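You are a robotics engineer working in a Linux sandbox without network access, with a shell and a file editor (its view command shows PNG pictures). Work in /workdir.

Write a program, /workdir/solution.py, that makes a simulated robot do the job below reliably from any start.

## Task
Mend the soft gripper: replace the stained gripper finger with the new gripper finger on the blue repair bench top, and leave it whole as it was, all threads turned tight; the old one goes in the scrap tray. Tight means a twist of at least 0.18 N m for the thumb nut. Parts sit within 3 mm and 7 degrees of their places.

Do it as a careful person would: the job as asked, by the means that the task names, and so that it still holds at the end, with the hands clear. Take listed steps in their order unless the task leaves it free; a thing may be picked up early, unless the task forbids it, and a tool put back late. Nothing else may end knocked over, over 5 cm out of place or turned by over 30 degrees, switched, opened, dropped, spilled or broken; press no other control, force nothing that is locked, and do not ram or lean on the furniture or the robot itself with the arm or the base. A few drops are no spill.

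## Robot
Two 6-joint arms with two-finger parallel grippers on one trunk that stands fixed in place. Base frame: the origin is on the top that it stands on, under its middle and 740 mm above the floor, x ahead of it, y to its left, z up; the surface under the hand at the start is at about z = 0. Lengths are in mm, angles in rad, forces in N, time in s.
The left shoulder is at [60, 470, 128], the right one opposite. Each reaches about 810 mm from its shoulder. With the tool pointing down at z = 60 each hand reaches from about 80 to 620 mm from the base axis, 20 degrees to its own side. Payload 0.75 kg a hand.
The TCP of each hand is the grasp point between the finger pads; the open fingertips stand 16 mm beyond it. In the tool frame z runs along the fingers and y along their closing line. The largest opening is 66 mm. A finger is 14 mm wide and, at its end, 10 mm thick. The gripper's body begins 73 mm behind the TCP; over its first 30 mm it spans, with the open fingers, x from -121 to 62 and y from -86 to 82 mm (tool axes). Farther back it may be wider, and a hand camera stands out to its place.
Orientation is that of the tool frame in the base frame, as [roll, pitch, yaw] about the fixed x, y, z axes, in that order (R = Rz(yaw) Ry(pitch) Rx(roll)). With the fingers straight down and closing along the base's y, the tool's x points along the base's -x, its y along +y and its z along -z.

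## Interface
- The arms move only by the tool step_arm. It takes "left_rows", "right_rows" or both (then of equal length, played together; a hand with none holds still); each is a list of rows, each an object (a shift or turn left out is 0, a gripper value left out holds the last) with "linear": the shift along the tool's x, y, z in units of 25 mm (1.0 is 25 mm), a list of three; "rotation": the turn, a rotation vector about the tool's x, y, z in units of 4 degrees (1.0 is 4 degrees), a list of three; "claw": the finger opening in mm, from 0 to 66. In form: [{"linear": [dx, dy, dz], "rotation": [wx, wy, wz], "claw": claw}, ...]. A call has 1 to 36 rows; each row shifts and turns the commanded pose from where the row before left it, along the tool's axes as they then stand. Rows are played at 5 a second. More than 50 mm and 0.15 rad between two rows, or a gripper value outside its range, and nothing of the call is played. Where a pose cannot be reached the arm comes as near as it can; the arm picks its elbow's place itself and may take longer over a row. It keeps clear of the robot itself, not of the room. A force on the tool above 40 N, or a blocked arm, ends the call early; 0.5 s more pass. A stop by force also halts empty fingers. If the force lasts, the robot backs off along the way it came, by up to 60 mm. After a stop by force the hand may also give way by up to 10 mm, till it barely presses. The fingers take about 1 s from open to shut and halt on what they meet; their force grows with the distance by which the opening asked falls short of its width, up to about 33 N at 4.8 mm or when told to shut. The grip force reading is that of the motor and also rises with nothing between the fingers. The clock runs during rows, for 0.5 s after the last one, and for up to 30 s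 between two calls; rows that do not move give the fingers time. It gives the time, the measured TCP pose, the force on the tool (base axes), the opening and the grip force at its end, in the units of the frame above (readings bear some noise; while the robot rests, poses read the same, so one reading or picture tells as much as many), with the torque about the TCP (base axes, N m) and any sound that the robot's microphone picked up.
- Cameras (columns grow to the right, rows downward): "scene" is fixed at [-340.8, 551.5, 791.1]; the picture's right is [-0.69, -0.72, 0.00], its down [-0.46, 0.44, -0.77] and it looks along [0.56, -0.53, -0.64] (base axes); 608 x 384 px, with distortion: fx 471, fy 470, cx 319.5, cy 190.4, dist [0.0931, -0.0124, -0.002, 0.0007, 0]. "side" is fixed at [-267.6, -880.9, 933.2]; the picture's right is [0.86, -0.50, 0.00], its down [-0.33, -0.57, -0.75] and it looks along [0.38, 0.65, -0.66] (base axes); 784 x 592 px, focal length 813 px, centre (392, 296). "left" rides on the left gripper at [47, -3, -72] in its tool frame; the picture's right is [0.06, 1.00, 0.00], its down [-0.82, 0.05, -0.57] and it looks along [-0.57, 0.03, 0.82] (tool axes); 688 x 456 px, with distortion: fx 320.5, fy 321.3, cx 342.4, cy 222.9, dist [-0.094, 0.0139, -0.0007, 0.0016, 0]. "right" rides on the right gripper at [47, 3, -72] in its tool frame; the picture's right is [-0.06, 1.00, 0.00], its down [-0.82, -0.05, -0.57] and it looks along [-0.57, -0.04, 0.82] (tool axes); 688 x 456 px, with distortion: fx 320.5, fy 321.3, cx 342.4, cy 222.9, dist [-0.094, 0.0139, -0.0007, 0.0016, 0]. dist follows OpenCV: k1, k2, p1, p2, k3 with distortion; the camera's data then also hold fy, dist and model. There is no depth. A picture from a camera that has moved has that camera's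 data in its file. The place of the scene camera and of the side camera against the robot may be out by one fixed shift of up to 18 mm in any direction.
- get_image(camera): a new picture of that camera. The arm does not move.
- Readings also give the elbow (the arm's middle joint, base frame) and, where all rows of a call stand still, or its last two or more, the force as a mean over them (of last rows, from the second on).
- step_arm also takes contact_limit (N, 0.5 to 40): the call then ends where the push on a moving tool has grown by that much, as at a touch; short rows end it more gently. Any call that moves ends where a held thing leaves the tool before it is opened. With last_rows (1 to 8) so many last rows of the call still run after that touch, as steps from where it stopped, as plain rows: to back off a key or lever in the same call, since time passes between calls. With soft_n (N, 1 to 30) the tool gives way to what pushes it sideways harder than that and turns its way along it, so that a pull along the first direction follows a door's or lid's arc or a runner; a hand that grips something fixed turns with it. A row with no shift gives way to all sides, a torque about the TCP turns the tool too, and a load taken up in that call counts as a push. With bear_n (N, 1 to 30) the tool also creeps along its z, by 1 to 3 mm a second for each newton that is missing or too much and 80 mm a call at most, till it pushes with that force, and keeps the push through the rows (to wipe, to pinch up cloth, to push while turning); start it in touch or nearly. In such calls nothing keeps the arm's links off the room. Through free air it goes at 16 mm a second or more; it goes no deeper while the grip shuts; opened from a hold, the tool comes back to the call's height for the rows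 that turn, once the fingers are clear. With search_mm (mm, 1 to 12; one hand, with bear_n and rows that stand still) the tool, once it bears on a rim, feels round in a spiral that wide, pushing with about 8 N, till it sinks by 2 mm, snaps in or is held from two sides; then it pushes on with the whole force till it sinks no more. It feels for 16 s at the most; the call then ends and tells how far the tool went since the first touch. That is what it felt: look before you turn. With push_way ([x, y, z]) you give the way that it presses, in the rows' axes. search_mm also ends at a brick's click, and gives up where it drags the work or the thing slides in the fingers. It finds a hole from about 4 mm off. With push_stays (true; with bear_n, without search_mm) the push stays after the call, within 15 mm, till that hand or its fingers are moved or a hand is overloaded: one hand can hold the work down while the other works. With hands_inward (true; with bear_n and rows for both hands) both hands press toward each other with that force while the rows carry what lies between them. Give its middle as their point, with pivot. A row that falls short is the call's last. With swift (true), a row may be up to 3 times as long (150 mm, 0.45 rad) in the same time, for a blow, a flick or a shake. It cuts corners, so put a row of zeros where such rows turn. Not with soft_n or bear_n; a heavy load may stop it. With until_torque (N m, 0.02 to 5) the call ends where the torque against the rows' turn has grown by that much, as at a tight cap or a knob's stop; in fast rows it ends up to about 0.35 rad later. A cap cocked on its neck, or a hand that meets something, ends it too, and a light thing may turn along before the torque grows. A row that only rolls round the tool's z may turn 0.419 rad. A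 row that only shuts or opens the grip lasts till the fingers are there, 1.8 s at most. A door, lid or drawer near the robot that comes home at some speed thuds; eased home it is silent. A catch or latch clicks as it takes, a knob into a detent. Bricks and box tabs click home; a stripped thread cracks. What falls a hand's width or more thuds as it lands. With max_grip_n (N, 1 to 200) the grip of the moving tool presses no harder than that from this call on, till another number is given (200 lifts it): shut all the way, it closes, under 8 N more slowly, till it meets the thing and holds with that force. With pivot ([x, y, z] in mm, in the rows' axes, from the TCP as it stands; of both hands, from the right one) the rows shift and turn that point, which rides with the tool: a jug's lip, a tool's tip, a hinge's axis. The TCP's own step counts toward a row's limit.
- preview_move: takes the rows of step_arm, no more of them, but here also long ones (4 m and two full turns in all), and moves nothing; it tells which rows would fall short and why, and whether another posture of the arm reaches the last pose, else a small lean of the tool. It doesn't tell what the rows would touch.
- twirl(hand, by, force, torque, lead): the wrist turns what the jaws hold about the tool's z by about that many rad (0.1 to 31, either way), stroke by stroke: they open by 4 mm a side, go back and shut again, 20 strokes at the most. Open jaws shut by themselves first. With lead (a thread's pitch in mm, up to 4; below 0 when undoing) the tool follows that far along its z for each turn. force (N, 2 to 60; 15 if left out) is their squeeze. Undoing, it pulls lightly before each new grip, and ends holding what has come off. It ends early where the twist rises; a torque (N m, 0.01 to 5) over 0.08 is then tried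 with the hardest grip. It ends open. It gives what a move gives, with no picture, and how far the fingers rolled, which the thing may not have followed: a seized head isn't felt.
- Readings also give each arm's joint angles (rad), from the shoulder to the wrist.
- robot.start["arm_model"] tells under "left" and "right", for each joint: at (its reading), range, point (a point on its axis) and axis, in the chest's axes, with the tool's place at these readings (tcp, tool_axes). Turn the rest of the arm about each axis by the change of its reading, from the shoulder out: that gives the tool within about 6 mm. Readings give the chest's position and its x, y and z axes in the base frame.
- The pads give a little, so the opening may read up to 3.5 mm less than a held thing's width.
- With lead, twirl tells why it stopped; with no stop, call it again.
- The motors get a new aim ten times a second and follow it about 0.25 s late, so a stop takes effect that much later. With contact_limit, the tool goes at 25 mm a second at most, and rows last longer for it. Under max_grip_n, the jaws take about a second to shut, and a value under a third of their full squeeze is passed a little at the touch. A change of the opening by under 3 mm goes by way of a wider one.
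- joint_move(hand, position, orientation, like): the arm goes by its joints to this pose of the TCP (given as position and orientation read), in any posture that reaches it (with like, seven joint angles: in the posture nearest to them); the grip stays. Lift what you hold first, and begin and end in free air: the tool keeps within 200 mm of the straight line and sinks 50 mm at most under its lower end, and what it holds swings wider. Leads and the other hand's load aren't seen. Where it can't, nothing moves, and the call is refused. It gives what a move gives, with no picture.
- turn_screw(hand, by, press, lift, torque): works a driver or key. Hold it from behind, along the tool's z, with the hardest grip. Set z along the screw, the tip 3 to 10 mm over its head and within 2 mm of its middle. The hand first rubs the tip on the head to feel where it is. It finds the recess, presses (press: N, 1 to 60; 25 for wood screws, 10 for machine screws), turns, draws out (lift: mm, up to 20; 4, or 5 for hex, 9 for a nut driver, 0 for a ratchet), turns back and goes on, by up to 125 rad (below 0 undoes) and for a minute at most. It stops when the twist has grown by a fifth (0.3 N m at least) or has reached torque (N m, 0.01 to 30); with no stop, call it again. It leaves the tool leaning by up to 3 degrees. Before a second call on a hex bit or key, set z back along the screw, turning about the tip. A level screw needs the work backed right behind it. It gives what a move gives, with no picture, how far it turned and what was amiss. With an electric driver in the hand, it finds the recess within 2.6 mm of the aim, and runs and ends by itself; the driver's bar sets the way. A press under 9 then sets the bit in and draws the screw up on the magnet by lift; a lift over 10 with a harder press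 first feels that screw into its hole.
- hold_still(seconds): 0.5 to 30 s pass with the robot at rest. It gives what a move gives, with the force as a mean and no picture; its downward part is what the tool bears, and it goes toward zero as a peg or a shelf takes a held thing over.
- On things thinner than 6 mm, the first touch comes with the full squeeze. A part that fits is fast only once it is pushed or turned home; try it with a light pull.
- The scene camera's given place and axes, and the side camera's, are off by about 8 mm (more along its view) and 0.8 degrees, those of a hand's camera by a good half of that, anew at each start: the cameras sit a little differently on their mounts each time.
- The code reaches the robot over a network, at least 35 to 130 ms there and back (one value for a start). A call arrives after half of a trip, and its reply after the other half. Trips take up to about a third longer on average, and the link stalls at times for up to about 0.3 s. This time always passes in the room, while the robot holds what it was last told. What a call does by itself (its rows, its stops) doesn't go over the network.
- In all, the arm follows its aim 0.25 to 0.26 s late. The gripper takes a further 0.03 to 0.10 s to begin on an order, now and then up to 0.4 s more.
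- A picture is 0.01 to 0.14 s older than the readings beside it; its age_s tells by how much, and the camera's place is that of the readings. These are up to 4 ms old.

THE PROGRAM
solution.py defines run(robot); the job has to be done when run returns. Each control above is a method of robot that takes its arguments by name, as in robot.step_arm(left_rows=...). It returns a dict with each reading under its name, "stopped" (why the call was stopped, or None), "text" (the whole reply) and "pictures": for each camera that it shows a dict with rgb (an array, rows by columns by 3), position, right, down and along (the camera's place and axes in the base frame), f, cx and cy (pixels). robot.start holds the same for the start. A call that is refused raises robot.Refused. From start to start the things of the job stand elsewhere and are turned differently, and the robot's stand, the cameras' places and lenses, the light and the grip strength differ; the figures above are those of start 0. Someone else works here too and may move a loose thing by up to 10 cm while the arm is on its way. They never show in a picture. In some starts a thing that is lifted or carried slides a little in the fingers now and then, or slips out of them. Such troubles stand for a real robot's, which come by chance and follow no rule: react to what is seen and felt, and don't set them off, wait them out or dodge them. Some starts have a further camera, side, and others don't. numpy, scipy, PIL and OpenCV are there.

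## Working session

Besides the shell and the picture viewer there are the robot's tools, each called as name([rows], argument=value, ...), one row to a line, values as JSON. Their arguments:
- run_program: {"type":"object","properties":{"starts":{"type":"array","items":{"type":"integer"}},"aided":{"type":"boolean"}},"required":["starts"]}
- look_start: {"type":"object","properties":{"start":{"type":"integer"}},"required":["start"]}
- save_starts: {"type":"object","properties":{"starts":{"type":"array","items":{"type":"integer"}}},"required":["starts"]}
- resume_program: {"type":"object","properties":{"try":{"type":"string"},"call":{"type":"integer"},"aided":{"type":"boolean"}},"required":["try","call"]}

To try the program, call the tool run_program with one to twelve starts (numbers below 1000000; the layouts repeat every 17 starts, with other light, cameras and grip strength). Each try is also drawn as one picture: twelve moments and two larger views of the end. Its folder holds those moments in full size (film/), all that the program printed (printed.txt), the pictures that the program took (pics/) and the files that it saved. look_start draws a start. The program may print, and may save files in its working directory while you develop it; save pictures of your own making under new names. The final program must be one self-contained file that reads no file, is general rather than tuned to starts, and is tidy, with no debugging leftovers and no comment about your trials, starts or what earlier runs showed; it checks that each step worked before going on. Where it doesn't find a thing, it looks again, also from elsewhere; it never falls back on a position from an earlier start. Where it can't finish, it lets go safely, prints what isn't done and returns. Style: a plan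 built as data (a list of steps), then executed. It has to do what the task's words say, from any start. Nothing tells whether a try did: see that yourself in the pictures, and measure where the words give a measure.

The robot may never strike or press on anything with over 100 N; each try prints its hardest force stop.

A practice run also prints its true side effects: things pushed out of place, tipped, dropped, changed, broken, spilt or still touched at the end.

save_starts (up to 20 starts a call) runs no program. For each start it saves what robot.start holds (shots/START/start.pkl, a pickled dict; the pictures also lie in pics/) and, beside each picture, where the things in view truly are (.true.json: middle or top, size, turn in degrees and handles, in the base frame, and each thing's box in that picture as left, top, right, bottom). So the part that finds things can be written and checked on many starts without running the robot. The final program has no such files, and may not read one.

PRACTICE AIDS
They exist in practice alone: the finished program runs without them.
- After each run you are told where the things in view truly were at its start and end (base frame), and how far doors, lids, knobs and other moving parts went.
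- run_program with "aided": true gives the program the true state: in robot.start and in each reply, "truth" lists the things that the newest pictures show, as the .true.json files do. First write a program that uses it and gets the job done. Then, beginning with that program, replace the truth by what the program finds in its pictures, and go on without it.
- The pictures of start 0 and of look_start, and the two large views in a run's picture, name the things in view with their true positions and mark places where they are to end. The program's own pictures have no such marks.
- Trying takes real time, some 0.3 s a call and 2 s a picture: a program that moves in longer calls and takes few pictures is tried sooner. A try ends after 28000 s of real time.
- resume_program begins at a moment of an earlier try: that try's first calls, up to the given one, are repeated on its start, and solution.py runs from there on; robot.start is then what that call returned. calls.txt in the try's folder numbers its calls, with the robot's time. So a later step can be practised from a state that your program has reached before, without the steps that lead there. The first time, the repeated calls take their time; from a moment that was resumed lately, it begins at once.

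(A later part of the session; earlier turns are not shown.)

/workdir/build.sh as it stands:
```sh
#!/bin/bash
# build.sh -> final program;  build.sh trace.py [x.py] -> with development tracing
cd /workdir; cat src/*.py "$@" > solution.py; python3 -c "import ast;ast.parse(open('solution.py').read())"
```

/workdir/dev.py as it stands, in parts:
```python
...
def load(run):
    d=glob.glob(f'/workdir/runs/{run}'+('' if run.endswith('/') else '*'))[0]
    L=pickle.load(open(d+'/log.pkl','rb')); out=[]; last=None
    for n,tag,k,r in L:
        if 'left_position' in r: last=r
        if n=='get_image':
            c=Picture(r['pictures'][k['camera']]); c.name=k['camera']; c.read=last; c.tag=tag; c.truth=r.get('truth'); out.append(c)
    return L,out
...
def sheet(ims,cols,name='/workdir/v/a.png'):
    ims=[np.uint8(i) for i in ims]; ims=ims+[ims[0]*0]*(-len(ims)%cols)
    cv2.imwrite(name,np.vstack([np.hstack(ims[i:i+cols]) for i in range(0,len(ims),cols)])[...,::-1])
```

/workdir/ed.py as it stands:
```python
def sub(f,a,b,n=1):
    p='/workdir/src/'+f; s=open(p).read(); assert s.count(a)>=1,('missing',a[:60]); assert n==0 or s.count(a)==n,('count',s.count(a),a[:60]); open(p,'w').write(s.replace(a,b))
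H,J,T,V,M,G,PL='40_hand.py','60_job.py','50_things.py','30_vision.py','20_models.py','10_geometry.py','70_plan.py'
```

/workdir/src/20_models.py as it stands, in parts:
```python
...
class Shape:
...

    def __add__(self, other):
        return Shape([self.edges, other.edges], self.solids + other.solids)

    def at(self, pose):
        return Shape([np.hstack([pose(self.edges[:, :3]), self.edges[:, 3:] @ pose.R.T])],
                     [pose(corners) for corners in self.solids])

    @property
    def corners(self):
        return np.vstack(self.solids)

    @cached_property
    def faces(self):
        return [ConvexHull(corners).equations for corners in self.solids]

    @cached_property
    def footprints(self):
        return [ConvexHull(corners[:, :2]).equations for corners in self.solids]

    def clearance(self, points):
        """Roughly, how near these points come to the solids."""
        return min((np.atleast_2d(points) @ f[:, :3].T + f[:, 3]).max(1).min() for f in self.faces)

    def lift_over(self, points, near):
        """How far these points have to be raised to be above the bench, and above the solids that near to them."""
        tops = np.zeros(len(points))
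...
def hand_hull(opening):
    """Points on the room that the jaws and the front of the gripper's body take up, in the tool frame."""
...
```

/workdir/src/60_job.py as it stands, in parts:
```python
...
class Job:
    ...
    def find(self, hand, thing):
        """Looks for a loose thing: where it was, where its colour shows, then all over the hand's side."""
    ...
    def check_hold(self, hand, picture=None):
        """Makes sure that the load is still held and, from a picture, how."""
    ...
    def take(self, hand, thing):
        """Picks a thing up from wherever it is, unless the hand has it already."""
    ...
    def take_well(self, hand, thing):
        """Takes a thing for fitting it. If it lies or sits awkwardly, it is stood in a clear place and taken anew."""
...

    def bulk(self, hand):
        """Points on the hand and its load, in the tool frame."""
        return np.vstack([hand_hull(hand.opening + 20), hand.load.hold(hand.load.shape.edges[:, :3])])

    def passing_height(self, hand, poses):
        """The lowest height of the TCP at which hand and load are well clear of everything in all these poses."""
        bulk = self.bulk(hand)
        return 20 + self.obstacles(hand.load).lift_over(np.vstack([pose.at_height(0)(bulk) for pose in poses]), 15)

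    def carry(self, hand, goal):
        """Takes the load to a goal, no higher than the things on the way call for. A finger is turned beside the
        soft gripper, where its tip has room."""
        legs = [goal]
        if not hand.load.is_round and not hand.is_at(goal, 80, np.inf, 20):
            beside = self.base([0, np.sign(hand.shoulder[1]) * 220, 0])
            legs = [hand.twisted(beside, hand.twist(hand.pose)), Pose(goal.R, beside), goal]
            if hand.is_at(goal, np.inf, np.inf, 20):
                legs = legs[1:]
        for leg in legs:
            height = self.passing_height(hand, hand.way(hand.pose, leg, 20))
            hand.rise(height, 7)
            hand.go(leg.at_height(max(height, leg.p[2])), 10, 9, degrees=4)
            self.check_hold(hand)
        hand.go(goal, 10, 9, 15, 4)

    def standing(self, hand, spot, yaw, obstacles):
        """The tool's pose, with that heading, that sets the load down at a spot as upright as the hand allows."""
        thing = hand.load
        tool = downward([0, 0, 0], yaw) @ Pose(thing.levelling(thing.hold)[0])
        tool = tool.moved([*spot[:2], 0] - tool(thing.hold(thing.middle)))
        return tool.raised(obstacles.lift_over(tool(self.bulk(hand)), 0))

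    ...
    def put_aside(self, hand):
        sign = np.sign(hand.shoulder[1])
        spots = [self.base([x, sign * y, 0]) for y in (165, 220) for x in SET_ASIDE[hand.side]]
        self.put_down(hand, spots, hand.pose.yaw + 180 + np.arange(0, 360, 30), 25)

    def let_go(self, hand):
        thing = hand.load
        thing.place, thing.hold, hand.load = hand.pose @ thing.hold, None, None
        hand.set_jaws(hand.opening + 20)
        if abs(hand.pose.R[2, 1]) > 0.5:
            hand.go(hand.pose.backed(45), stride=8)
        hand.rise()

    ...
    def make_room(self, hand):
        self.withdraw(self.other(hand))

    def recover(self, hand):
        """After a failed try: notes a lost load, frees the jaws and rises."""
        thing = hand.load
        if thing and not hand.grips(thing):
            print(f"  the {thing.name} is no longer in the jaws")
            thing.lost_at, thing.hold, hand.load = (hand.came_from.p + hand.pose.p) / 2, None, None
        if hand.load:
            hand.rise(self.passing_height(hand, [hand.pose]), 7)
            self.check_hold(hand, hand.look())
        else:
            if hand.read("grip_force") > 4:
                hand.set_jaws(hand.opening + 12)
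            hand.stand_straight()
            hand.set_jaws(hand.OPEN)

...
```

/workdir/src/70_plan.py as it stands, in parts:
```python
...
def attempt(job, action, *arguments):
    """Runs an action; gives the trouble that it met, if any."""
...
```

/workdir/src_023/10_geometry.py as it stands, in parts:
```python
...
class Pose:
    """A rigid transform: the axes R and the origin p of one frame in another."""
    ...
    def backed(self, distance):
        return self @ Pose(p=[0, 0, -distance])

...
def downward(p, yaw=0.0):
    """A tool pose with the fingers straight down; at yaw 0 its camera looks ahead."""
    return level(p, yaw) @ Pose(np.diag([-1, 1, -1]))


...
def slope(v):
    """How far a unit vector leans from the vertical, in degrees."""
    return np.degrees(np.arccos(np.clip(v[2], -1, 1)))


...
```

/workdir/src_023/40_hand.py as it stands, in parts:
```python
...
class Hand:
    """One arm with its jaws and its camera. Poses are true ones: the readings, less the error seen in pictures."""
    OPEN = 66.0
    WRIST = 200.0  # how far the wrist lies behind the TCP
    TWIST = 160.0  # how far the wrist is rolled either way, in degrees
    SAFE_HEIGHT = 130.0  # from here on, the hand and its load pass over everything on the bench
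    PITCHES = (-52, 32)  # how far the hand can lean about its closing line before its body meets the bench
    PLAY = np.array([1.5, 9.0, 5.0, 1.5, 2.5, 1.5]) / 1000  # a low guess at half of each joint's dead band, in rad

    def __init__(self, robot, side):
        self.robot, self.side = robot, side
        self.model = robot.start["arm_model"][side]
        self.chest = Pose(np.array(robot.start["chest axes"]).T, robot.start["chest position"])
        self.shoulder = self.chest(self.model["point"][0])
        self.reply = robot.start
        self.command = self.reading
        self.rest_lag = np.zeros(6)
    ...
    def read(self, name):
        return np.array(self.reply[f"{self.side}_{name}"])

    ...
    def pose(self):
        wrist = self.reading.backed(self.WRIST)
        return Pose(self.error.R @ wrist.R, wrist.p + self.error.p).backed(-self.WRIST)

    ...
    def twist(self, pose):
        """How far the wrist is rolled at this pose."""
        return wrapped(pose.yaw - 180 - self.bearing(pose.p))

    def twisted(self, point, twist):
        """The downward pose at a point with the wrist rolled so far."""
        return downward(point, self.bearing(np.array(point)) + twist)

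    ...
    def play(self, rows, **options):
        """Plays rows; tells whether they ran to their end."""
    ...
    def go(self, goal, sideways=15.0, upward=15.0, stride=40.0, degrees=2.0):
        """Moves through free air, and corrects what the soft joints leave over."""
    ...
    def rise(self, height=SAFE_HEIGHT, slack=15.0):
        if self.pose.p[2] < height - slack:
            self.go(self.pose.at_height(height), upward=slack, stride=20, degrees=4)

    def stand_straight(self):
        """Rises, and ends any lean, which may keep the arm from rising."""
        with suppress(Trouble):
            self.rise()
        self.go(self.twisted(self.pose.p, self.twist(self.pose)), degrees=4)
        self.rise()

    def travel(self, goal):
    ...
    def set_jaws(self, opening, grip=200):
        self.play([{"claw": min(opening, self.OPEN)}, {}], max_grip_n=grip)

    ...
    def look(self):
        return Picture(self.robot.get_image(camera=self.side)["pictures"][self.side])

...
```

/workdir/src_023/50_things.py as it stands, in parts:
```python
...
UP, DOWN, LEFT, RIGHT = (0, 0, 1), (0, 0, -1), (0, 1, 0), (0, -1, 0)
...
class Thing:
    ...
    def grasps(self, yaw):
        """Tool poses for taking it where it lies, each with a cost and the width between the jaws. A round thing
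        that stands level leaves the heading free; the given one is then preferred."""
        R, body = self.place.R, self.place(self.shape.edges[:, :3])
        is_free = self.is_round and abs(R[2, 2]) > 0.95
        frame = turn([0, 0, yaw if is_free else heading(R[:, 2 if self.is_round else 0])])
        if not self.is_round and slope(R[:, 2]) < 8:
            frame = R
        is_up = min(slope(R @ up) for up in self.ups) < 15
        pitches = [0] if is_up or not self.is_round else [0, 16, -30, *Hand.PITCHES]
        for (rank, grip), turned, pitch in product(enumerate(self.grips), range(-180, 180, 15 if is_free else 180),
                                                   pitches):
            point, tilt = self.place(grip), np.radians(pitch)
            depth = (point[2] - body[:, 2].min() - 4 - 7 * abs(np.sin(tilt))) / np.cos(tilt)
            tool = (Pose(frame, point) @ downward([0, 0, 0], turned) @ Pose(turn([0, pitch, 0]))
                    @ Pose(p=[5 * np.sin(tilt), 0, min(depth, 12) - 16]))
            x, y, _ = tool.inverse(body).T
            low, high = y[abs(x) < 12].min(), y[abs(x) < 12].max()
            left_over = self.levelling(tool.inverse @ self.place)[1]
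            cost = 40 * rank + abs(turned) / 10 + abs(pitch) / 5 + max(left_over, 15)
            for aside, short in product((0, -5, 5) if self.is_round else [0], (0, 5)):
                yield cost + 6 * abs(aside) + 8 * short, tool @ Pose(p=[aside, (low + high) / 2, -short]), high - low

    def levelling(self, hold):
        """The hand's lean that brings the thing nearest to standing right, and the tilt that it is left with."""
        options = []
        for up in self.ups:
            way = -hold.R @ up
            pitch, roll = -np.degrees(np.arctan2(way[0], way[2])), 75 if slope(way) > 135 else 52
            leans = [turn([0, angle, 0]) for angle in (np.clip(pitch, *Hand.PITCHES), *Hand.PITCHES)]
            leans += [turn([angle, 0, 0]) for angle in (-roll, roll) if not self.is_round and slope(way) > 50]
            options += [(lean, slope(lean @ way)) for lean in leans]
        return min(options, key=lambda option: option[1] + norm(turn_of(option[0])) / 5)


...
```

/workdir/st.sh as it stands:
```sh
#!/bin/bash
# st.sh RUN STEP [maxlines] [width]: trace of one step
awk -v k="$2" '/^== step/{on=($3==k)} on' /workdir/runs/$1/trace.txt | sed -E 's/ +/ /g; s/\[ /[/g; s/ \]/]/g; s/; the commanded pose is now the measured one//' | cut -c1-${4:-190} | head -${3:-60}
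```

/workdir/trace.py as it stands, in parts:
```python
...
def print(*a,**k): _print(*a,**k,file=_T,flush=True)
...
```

```bash
cd /workdir && ./st.sh 023_start113 11 2000 150 | grep -v "shift\|jaws [0-9]" | awk 'NR>120' | cut -c1-170 | head -120
```

```text
 403 704s grasp [152.1 267.6 19.2] yaw -116 lean 0 open 40 room 50.2
 407 713s lower l [152.1 267.6 19.2] gap [-0.4 -0.6 0.4] [0.1 0.1 0.3] F[-0.5 -0.3 1.9] Tz0.04 w39.5/0
 410 716s locate new finger 0.93/114 [129.6 222.4 37.8] 62.8 tilt 90.1 hold [-4.3 -10.1 1.3] [1.1 -57.3] 
 416 729s locate new finger 0.89/113 [138.8 159.2 55.3] 154.5 tilt 38.9 hold [-4. -10. 1.1] [0.9 -57.3] 
 417 732s lower l [92. 181.9 31.4] gap [-0.6 0.1 -3.1] [0.7 0.4 -0.3] F[-0.3 -0.1 1.7] Tz0.04 w19.7/33
 418 732s settle [94.4 180.9 36.1] F[1.6 -0.9 -2.5] Tz-0.05 w19.7/33
 423 742s locate new finger 0.44/216 0.34/190 0.88/218 0.89/220 0.68/204 0.45/202 0.73/203 0.50/202 0.37/198 [134.2 144. 34.5] 154.9 tilt 94.5 
 424 742s grasp [91.9 163.7 47.6] yaw 155 lean 0 open 42 room 57.1
 429 757s locate new finger 0.94/135 0.46/154 0.51/169 0.22/169 0.18/164 0.51/174 0.29/160 0.61/164 0.13/165 [131.2 142.8 18.2] 152.0 tilt 92.1 
 430 757s grasp [89.3 165. 25.1] yaw 152 lean 0 open 41 room 48.1
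 433 761s locate new finger 0.89/134 0.29/115 0.48/196 0.21/181 0.35/104 0.18/216 0.23/164 0.52/179 0.17/216 [129.5 142.6 17.5] 151.6 tilt 93.9 
 434 761s grasp [87.7 165.1 23.5] yaw 152 lean 0 open 42 room 46.5
 437 769s lower l [87.7 165.1 23.5] gap [0.3 -0.2 -0.5] [-0.2 0.1 0.4] F[0.4 -0.7 1.6] Tz0.02 w41.3/0
 440 772s locate new finger 0.71/47 [129.6 141.6 42.9] 150.5 tilt 93.9 hold [-0.9 9.1 4.9] [-1.2 57.2] 
 TEXT ['left hand would fall short: row 5, 6, 7 (row 5: joint 6 at its end (1 is at the shoulder); short by 27.0 mm and 0.0 rad; another posture of th
 441 772s unreachable [91.1 161.5 33.4] -178 52
 TEXT ['left hand would fall short: row 5, 6, 7 (row 5: joint 6 at its end (1 is at the shoulder); short by 63.0 mm and 0.0 rad; another posture of th
 442 772s unreachable [141.1 161.2 33.4] -178 52
 TEXT ['left hand out of reach, approached as far as the arm can: row 14 (row 14: joint 6 at its end (1 is at the shoulder); short by 1.0 mm and 0.07 
 446 779s settle [178.7 211.4 56.2] F[1.7 -2. -0.9] Tz-0.11 w19.7/33
 the left hand was stopped on its way
 447 779s locate new finger 0.55/91 NONE 1 
 447 779s locate new finger 0.69/94 0.90/50 0.92/52 0.61/83 0.55/49 0.67/81 0.53/166 0.28/23 0.66/167 0.50/19 [224.4 212.1 36.9] -163.7 tilt 50.1 hold
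 TEXT ['left hand would fall short: row 3, 4, 5 (row 3: joint 6 at its end (1 is at the shoulder); short by 64.0 mm and 0.0 rad; another posture of th
 448 779s unreachable [98.6 184.1 38.2] 173 52
 TEXT ["left hand would fall short: row 1, 2, 3, 4, 5 (row 1: the arm can't take that pose from this posture; short by 64.0 mm and 0.087 rad; another 
 449 779s unreachable [90.9 160.9 38.2] -157 52
 TEXT ["left hand would fall short: row 1 (row 1: the arm can't take that pose from this posture; short by 87.0 mm and 0.175 rad; another posture of t
 450 779s unreachable [140.9 160.6 38.2] -157 52
 TEXT ["left hand would fall short: row 1, 2, 3, 4 (row 1: the arm can't take that pose from this posture; short by 76.0 mm and 0.262 rad; another pos
 451 779s unreachable [95.9 137. 38.2] -127 52
 TEXT ['left hand would fall short: row 1, 2, 3, 4, 5 (row 1: joint 6 at its end (1 is at the shoulder); short by 6.0 mm and 0.052 rad; another postur
 452 779s unreachable [148.6 183.8 38.2] 173 52
 TEXT ["left hand would fall short: row 3, 4, 5 (row 3: the arm would meet the robot's body; short by 21.0 mm and 0.0 rad; another posture of the arm 
 453 779s unreachable [48.6 184.4 38.2] 173 52
 TEXT ["left hand would fall short: row 1, 2, 3, 4, 5, 6 (row 1: the arm can't take that pose from this posture; short by 42.0 mm and 0.052 rad; anoth
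 454 779s unreachable [40.9 161.2 38.2] -157 52
 TEXT ['left hand would fall short: row 2, 3, 4, 5 (row 2: joint 6 at its end (1 is at the shoulder); short by 34.0 mm and 0.14 rad; another posture o
 455 779s unreachable [98.9 239.1 38.2] 173 52
 TEXT ["left hand would fall short: row 1, 2, 3, 4, 5 (row 1: the arm can't take that pose from this posture; short by 69.0 mm and 0.087 rad; another 
 456 779s unreachable [91.3 215.9 38.2] -157 52
 TEXT ["left hand would fall short: row 1, 2, 3, 4, 5, 6 (row 1: the arm can't take that pose from this posture; short by 48.0 mm and 0.122 rad; anoth
 457 779s unreachable [45.9 137.3 38.2] -127 52
 TEXT ["left hand would fall short: row 2, 3, 4 (row 2: the arm would meet the robot's body; short by 25.0 mm and 0.0 rad; another posture of the arm 
 458 779s unreachable [141.3 215.6 38.2] -157 52
 TEXT ["left hand would fall short: row 1, 2, 3, 4, 5 (row 1: the arm can't take that pose from this posture; short by 72.0 mm and 0.262 rad; another 
 459 779s unreachable [96.2 192. 38.2] -127 52
 TEXT ['left hand would fall short: row 1, 2, 3, 4, 5, 6 (row 1: joint 6 at its end (1 is at the shoulder); short by 15.0 mm and 0.14 rad; another pos
 460 779s unreachable [117.2 255.3 38.2] 143 52
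 TEXT ["left hand would fall short: row 1, 2, 3, 4, 5, 6 (row 1: the arm can't take that pose from this posture; short by 50.0 mm and 0.262 rad; no cl
 461 779s unreachable [62.1 119.1 38.2] -97 52
 TEXT ['left hand would fall short: row 1, 2, 3, 4, 5 (row 1: joint 6 at its end (1 is at the shoulder); short by 9.0 mm and 0.052 rad; another postur
 462 779s unreachable [148.9 238.8 38.2] 173 52
 TEXT ["left hand would fall short: row 4, 5, 6 (row 4: the arm would meet the robot's body; short by 52.0 mm and 0.0 rad; another posture of the arm 
 463 779s unreachable [48.9 239.4 38.2] 173 52
 TEXT ["left hand would fall short: row 1, 2, 3, 4 (row 1: the arm can't take that pose from this posture; short by 54.0 mm and 0.262 rad; another pos
 464 779s unreachable [146.2 191.7 38.2] -127 52
 TEXT ["left hand would fall short: row 1, 2, 3, 4, 5, 6 (row 1: the arm can't take that pose from this posture; short by 36.0 mm and 0.262 rad; anoth
 465 779s unreachable [112.5 173.8 38.2] -97 52
 TEXT ["left hand would fall short: row 1, 2, 3, 4, 5, 6 (row 1: the arm can't take that pose from this posture; short by 44.0 mm and 0.035 rad; anoth
 466 779s unreachable [41.3 216.2 38.2] -157 52
 TEXT ['left hand would fall short: row 1, 2, 3, 4, 5, 6 (row 1: joint 6 at its end (1 is at the shoulder); short by 19.0 mm and 0.175 rad; another po
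 467 779s unreachable [167.1 255. 38.2] 143 52
 TEXT ["left hand would fall short: row 1, 2, 3, 4, 5, 6 (row 1: the arm can't take that pose from this posture; short by 27.0 mm and 0.262 rad; anoth
 468 779s unreachable [162.5 173.5 38.2] -97 52
 TEXT ['left hand would fall short: row 1, 2, 3, 4, 5, 6 (row 1: joint 6 at its end (1 is at the shoulder); short by 9.0 mm and 0.07 rad; another post
 469 779s unreachable [67.2 255.6 38.2] 143 52
 TEXT ["left hand would fall short: row 1, 2, 3, 4, 5, 6 (row 1: the arm can't take that pose from this posture; short by 46.0 mm and 0.122 rad; anoth
 470 779s unreachable [46.2 192.3 38.2] -127 52
 TEXT ["left hand would fall short: row 1, 2, 3, 4, 5, 6 (row 1: the arm can't take that pose from this posture; short by 46.0 mm and 0.262 rad; anoth
 471 779s unreachable [62.5 174.1 38.2] -97 52
 TEXT ['left hand would fall short: row 1, 2, 7, 8, 9, 10, 11, 12, 13 (row 1: joint 6 at its end (1 is at the shoulder); short by 3.0 mm and 0.052 rad
 472 779s unreachable [164.2 252.6 38.2] 83 52
 TEXT ["left hand would fall short: row 1, 2, 7, 8, 9, 10, 11, 12, 13 (row 1: the arm can't take that pose from this posture; short by 3.0 mm and 0.08
 473 779s unreachable [214.2 252.3 38.2] 83 52
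 TEXT ['left hand would fall short: row 1, 2, 7, 8, 9, 10, 11, 12, 13 (row 1: joint 6 at its end (1 is at the shoulder); short by 4.0 mm and 0.052 rad
 474 779s unreachable [114.2 252.9 38.2] 83 52
 TEXT ["left hand would fall short: row 1 (row 1: the arm can't take that pose from this posture; short by 3.0 mm and 0.07 rad; another posture of the
 475 779s unreachable [163.9 197.6 38.2] 83 52
 TEXT ['left hand would fall short: row 1, 2, 3, 4, 5, 6 (row 1: joint 6 at its end (1 is at the shoulder); short by 7.0 mm and 0.07 rad; another post
 476 779s unreachable [66.8 200.6 38.2] 143 52
 TEXT ['left hand would fall short: row 1, 2, 6, 7, 8, 9, 10, 11, 12 (row 1: joint 6 at its end (1 is at the shoulder); short by 4.0 mm and 0.07 rad; 
 477 779s unreachable [180.5 234.4 38.2] 53 52
 TEXT ['left hand would fall short: row 1, 2, 7, 8, 9, 10, 11, 12 (row 1: joint 6 at its end (1 is at the shoulder); short by 4.0 mm and 0.07 rad; ano
 478 779s unreachable [230.5 234.1 38.2] 53 52
 TEXT ['left hand would fall short: row 1, 2, 6, 7, 8, 9, 10, 11, 12 (row 1: joint 6 at its end (1 is at the shoulder); short by 4.0 mm and 0.07 rad; 
 479 779s unreachable [130.5 234.7 38.2] 53 52
 TEXT ["left hand would fall short: row 1, 2, 3, 4, 5, 6 (row 1: the arm can't take that pose from this posture; short by 41.0 mm and 0.262 rad; anoth
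 480 779s unreachable [112.1 118.8 38.2] -97 52
 TEXT ["left hand would fall short: row 1, 3, 4, 5, 6, 7 (row 1: the arm can't take that pose from this posture; short by 29.0 mm and 0.227 rad; anoth
 481 779s unreachable [85.3 111.4 38.2] -67 52
 TEXT ["left hand would fall short: row 1, 2, 3 (row 1: the arm can't take that pose from this posture; short by 58.0 mm and 0.262 rad; another postur
 482 779s unreachable [145.9 136.7 38.2] -127 52
 TEXT ['left hand would fall short: row 1, 2, 3, 4, 5, 6 (row 1: joint 6 at its end (1 is at the shoulder); short by 11.0 mm and 0.14 rad; another pos
 483 779s unreachable [116.8 200.3 38.2] 143 52
 TEXT ['left hand would fall short: row 1, 2, 3, 4, 5, 6 (row 1: joint 6 at its end (1 is at the shoulder); short by 10.0 mm and 0.14 rad; another pos
 484 779s unreachable [166.8 200. 38.2] 143 52
 TEXT ["left hand would fall short: row 1, 2, 4, 5, 6 (row 1: the arm can't take that pose from this posture; short by 25.0 mm and 0.227 rad; another 
 485 779s unreachable [85.6 166.4 38.2] -67 52
 TEXT ['left hand would fall short: row 1, 2, 6, 7, 8, 9, 10, 11 (row 1: joint 6 at its end (1 is at the shoulder); short by 4.0 mm and 0.07 rad; anot
 486 779s unreachable [185.4 210.5 38.2] 23 52
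 TEXT ['left hand would fall short: row 1, 2, 6, 7, 8, 9, 10, 11, 12 (row 1: joint 6 at its end (1 is at the shoulder); short by 4.0 mm and 0.07 rad; 
 487 779s unreachable [130.1 179.7 38.2] 53 52
 the left arm does not reach there
 489 786s locate new finger 0.92/52 [226.1 213.3 44.2] -163.6 tilt 49.6 hold [-4.6 10. 17.4] [-0.7 57.3] 
 TEXT ['left hand would fall short: row 2, 3, 4 (row 2: joint 6 at its end (1 is at the shoulder); short by 64.0 mm and 0.0 rad; another posture of th
 490 786s unreachable [98.7 184. 38.1] 173 52
 TEXT ["left hand out of reach, approached as far as the arm can: row 2 (row 2: the arm can't take that pose from this posture; short by 3.0 mm and 0.
 493 789s settle [178.5 209.5 68.2] F[-0.3 -1.2 -1.5] Tz0.10 w19.7/33
 the left hand was stopped on its way
 494 789s locate new finger 0.92/51 [224.3 209.4 49.7] -164.0 tilt 48.0 hold [-4.6 10.1 17.4] [-0.6 57.3] 
 TEXT ['left hand would fall short: row 1, 2, 3, 4 (row 1: joint 6 at its end (1 is at the shoulder); short by 5.0 mm and 0.035 rad; another posture o
 495 789s unreachable [98.9 184.3 38.1] 172 52
 TEXT ['left hand out of reach, approached as far as the arm can: row 1 (row 1: joint 6 at its end (1 is at the shoulder); short by 7.0 mm and 0.017 r
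 498 793s settle [168.4 201. 71.4] F[0.4 -1. -0.5] Tz0.01 w19.7/33
 the left hand was stopped on its way
 499 793s locate new finger 0.94/51 [214.2 200.2 53.] -164.3 tilt 46.6 hold [-4.7 10. 17.5] [-0.6 57.3] 
 TEXT ['left hand would fall short: row 1, 2, 3, 4 (row 1: joint 6 at its end (1 is at the shoulder); short by 8.0 mm and 0.052 rad; another posture o
 500 793s unreachable [99. 184.4 38.1] 172 52
 TEXT ["left hand would fall short: row 1 (row 1: the arm can't take that pose from this posture; short by 66.0 mm and 0.262 rad; another posture of t
```

```bash
cd /workdir && cat > x.py <<'EOF'
RESUME=('023_start113',11)
def EXPERIMENT(job):
    h=job.hands['left']; R=_R
    for hh in job.hands.values(): hh.reply=R.start; hh.command=hh.reading
    def snap():
        for c in ('left','scene'):
            r=R.get_image(camera=c)
        print([ (t['name'],t['centre'],t['yaw'],t['tilt']) for t in r.get('truth') or [] if t['name']=='gripper finger'])
    snap()
    h.set_jaws(28); snap()
    h.set_jaws(40); snap()
    for i in range(3):
        h.play([{'linear':[0,0,-7/25]},{'linear':[0,0,-7/25]},{}]); snap()
EOF
./build.sh trace.py x.py
```

```text
(no output)
```

resume_program(try="023_start113", call=221, aided=true)

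```text
start 113: the program ran to its end; ended at 404 s after 17 calls; force stops 0; side effects: none; picture: runs/024_start113/film.png
truly, at the start (base frame, mm): gripper finger middle [138.0, 37.0, 40.0], turned 90.0 degrees; gripper finger middle [41.0, 224.0, 10.0], turned -180.0 degrees; clamp collar middle [182.0, 38.0, 57.0], turned -90.0 degrees; clamp collar middle [182.0, -38.0, 57.0], turned -90.0 degrees; thumb nut middle [182.0, 38.0, 72.0], turned -90.0 degrees; thumb nut middle [182.0, -38.0, 72.0], turned -90.0 degrees; stained gripper finger middle [138.0, -37.0, 40.0], turned -90.0 degrees; grip scrap top [120.0, -280.0, 4.0], turned -90.0 degrees; leaflet middle [391.0, 344.0, 133.0], turned -87.0 degrees; scrap tray middle [120.0, -280.0, 15.0], turned -90.0 degrees
truly, at the end (base frame, mm): gripper finger middle [138.0, 37.0, 40.0], turned 90.0 degrees; gripper finger middle [138.0, 238.0, 10.0], turned -126.0 degrees; clamp collar middle [182.0, 38.0, 57.0], turned -90.0 degrees; clamp collar middle [206.0, -167.0, 7.0], turned -180.0 degrees; thumb nut middle [182.0, 38.0, 72.0], turned -90.0 degrees; thumb nut middle [338.0, -168.0, 8.0], turned -138.0 degrees; stained gripper finger middle [125.0, -280.0, 14.0], turned -90.0 degrees; grip scrap top [120.0, -280.0, 4.0], turned -90.0 degrees; leaflet middle [391.0, 344.0, 133.0], turned -87.0 degrees; scrap tray middle [120.0, -280.0, 15.0], turned -90.0 degrees
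```

```bash
cd /workdir && cut -c1-200 runs/024_start113/trace.txt; python3 - <<'EOF'
exec(open('dev.py').read())
L,P=load('024_start113/')
ims=[]
for a,b in zip(P[::2],P[1::2]):
    ims.append(np.vstack([cv2.resize(a.rgb,(516,342)), cv2.resize(b.rgb[110:250,170:380],(516,342),interpolation=cv2.INTER_CUBIC)]))
sheet(ims,3)
EOF
```

```text
[('gripper finger', [138.0, 37.0, 40.0], 90.0, 180), ('gripper finger', [138.0, 238.0, 10.0], -126.0, 0)]
    116 398s jaws 28 [162.2 265.9  33.4] F[-0.3 -1.5 -2.1] Tz-0.04 w27.9/0
[('gripper finger', [138.0, 37.0, 40.0], 90.0, 180), ('gripper finger', [138.0, 238.0, 10.0], -126.0, 0)]
    119 400s jaws 40 [162.4 265.8  33.6] F[-0.5 -0.6 -1. ] Tz0.00 w40.2/0
[('gripper finger', [138.0, 37.0, 40.0], 90.0, 180), ('gripper finger', [138.0, 238.0, 10.0], -126.0, 0)]
[('gripper finger', [138.0, 37.0, 40.0], 90.0, 180), ('gripper finger', [138.0, 238.0, 10.0], -126.0, 0)]
[('gripper finger', [138.0, 37.0, 40.0], 90.0, 180), ('gripper finger', [138.0, 238.0, 10.0], -126.0, 0)]
[('gripper finger', [138.0, 37.0, 40.0], 90.0, 180), ('gripper finger', [138.0, 238.0, 10.0], -126.0, 0)]
```

View /workdir/v/a.png

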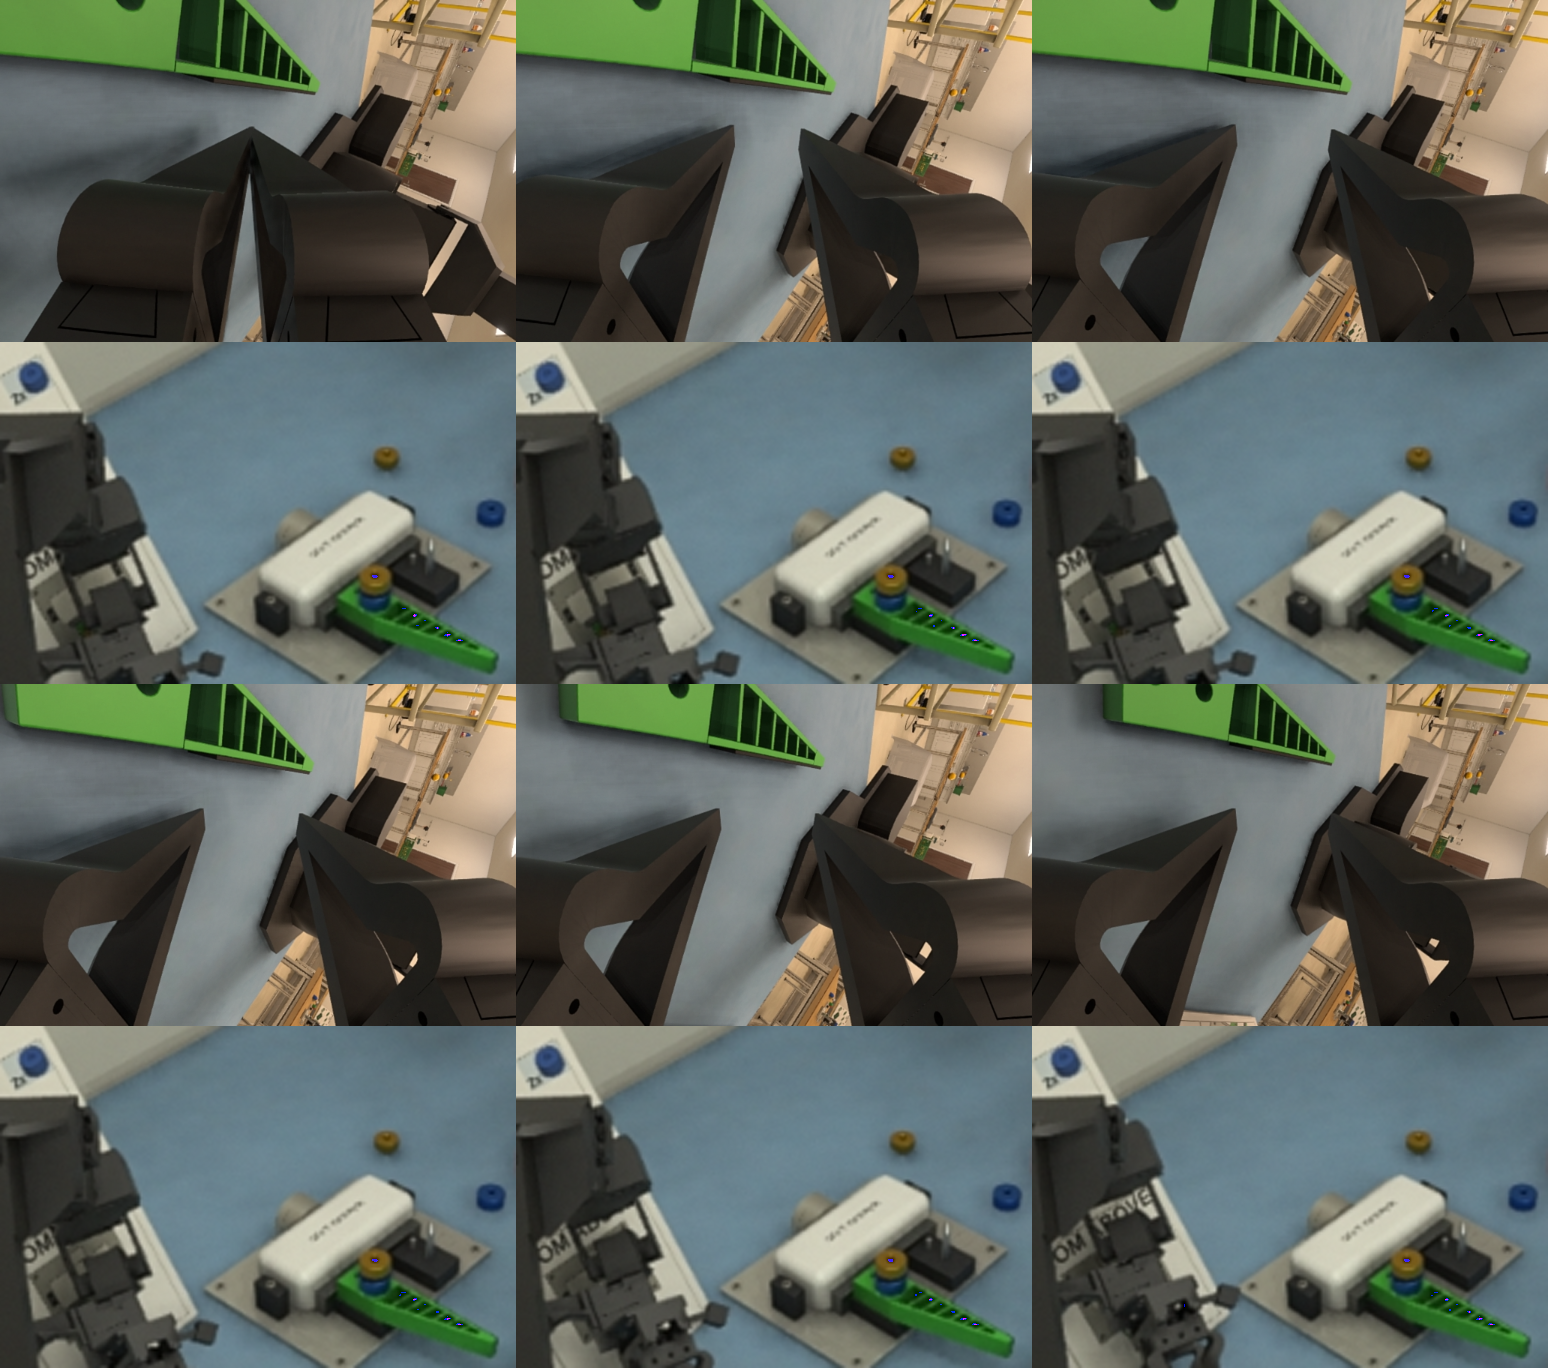

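```bash
cd /workdir && python3 - <<'EOF'
exec(open('ed.py').read())
sub(H,'''    PITCHES = (-52, 32)  # how far the hand can lean about its closing line before its body meets the bench
''','''    PITCHES = (-52, 32)  # how far the hand can lean about its closing line before its body meets the bench
    ROLLS = (52, 75)  # how far it leans sideways to stand up a finger that lies on its side, or on its back
''')
sub(T,"75 if slope(way) > 135 else 52","Hand.ROLLS[int(slope(way) > 135)]")
sub(T,'''        that stands level leaves the heading free; the given one is then preferred."""''','''        that stands level leaves the heading free; the given one is then preferred. A finger that lies on its side
        is taken by its upper half, so that it can be stood on its lower edge."""''')
sub(T,'''        pitches = [0] if is_up or not self.is_round else [0, 16, -30, *Hand.PITCHES]
''','''        pitches = [0] if is_up or not self.is_round else [0, 16, -30, *Hand.PITCHES]
        deepest = 1 if not is_up and not self.is_round and abs(R[2, 1]) > 0.9 else 12
''')
sub(T,"min(depth, 12) - 16","min(depth, deepest) - 16")
sub(J,'''    def bulk(self, hand):
        """Points on the hand and its load, in the tool frame."""
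        return np.vstack([hand_hull(hand.opening + 20), ''','''    def bulk(self, hand, spare=20):
        """Points on the hand, its jaws open by so much more, and on its load, in the tool frame."""
        return np.vstack([hand_hull(hand.opening + spare), ''')
sub(J,"tool(self.bulk(hand)), 0))","tool(self.bulk(hand, 2)), 0))")
sub(J,'''        hand.set_jaws(hand.opening + 20)
        if abs(hand.pose.R[2, 1]) > 0.5:
            hand.go(hand.pose.backed(45), stride=8)
''','''        leans_sideways = abs(hand.pose.R[2, 1]) > 0.5
        hand.set_jaws(hand.opening + (9 if leans_sideways else 20))
        if leans_sideways:
            hand.go(hand.pose.backed(45), stride=8)
''')
sub(J,"Pose(goal.R, beside), goal]","downward(beside, goal.yaw + 180), goal]")
sub(H,'''    def stand_straight(self):
        """Rises, and ends any lean, which may keep the arm from rising."""
        with suppress(Trouble):
            self.rise()
        self.go(self.twisted(self.pose.p, self.twist(self.pose)), degrees=4)
        self.rise()
''','''    @property
    def straight(self):
        return self.twisted(self.pose.p, self.twist(self.pose))

    def stand_straight(self, height=SAFE_HEIGHT):
        """Rises, and ends any lean, which may keep the arm from rising."""
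        with suppress(Trouble):
            self.rise(height, 7)
        self.go(self.straight, degrees=6)
        self.rise(height, 7)
''')
sub(J,'''            hand.rise(self.passing_height(hand, [hand.pose]), 7)
            self.check_hold(hand, hand.look())
        else:''','''            hand.stand_straight(self.passing_height(hand, [hand.pose, hand.straight]))
            self.check_hold(hand, hand.look())
        else:''')
EOF
cat > x.py <<'EOF'
RESUME=('023_start113',11)
def EXPERIMENT(job):
    h=job.hands['left']; R=_R; th=job.things['new']
    def tr():
        r=R.get_image(camera='scene'); r2=R.get_image(camera='left')
        return [(t['centre'],t['yaw'],t['tilt']) for t in (r.get('truth') or [])+(r2.get('truth') or []) if t['name']=='gripper finger' and t['centre'][2]<35][:1]
    job.make_room(h)
    for i in range(10):
        try:
            job.take_well(h,th)
            ups=th.ups; th.ups=[(LEFT,RIGHT)[i%2]]; Hand.ROLLS=(70,75)
            try: job.put_aside(h)
            finally: th.ups=ups; Hand.ROLLS=(52,75)
            job.find(h,th); print('  LAID',i,tr())
            job.take(h,th)
            if not th.is_well_held:
                job.put_aside(h); job.find(h,th); print('  RIGHTED',i,tr())
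        except Trouble as e:
            print('  ',e); attempt(job,Job.recover,h)
EOF
./build.sh trace.py x.py; grep -n "step 11" runs/023_start113/trace.txt; awk 'length>120' src/*.py
```

```text
126:== step 11 call 113 t=214 fit the new finger
```

resume_program(try="023_start113", call=113, aided=true)

```text
start 113: the program ran to its end; ended at 1446 s after 672 calls; force stops 0; side effects: none; picture: runs/025_start113/film.png
truly, at the start (base frame, mm): gripper finger middle [138.0, 37.0, 40.0], turned 90.0 degrees; gripper finger middle [41.0, 224.0, 10.0], turned -180.0 degrees; clamp collar middle [182.0, 38.0, 57.0], turned -90.0 degrees; clamp collar middle [182.0, -38.0, 57.0], turned -90.0 degrees; thumb nut middle [182.0, 38.0, 72.0], turned -90.0 degrees; thumb nut middle [182.0, -38.0, 72.0], turned -90.0 degrees; stained gripper finger middle [138.0, -37.0, 40.0], turned -90.0 degrees; grip scrap top [120.0, -280.0, 4.0], turned -90.0 degrees; leaflet middle [391.0, 344.0, 133.0], turned -87.0 degrees; scrap tray middle [120.0, -280.0, 15.0], turned -90.0 degrees
truly, at the end (base frame, mm): gripper finger middle [138.0, 37.0, 40.0], turned 90.0 degrees; gripper finger middle [148.0, 161.0, 10.0], turned 117.0 degrees; clamp collar middle [182.0, 38.0, 57.0], turned -90.0 degrees; clamp collar middle [206.0, -167.0, 7.0], turned -180.0 degrees; thumb nut middle [182.0, 38.0, 72.0], turned -90.0 degrees; thumb nut middle [338.0, -168.0, 8.0], turned -138.0 degrees; stained gripper finger middle [125.0, -280.0, 14.0], turned -90.0 degrees; grip scrap top [120.0, -280.0, 4.0], turned -90.0 degrees; scrap tray middle [120.0, -280.0, 15.0], turned -90.0 degrees; leaflet middle [395.0, 345.0, 133.0], turned -86.0 degrees
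  RIGHTED 8 [([151.0, 163.0, 10.0], 117.0, 0)]
```

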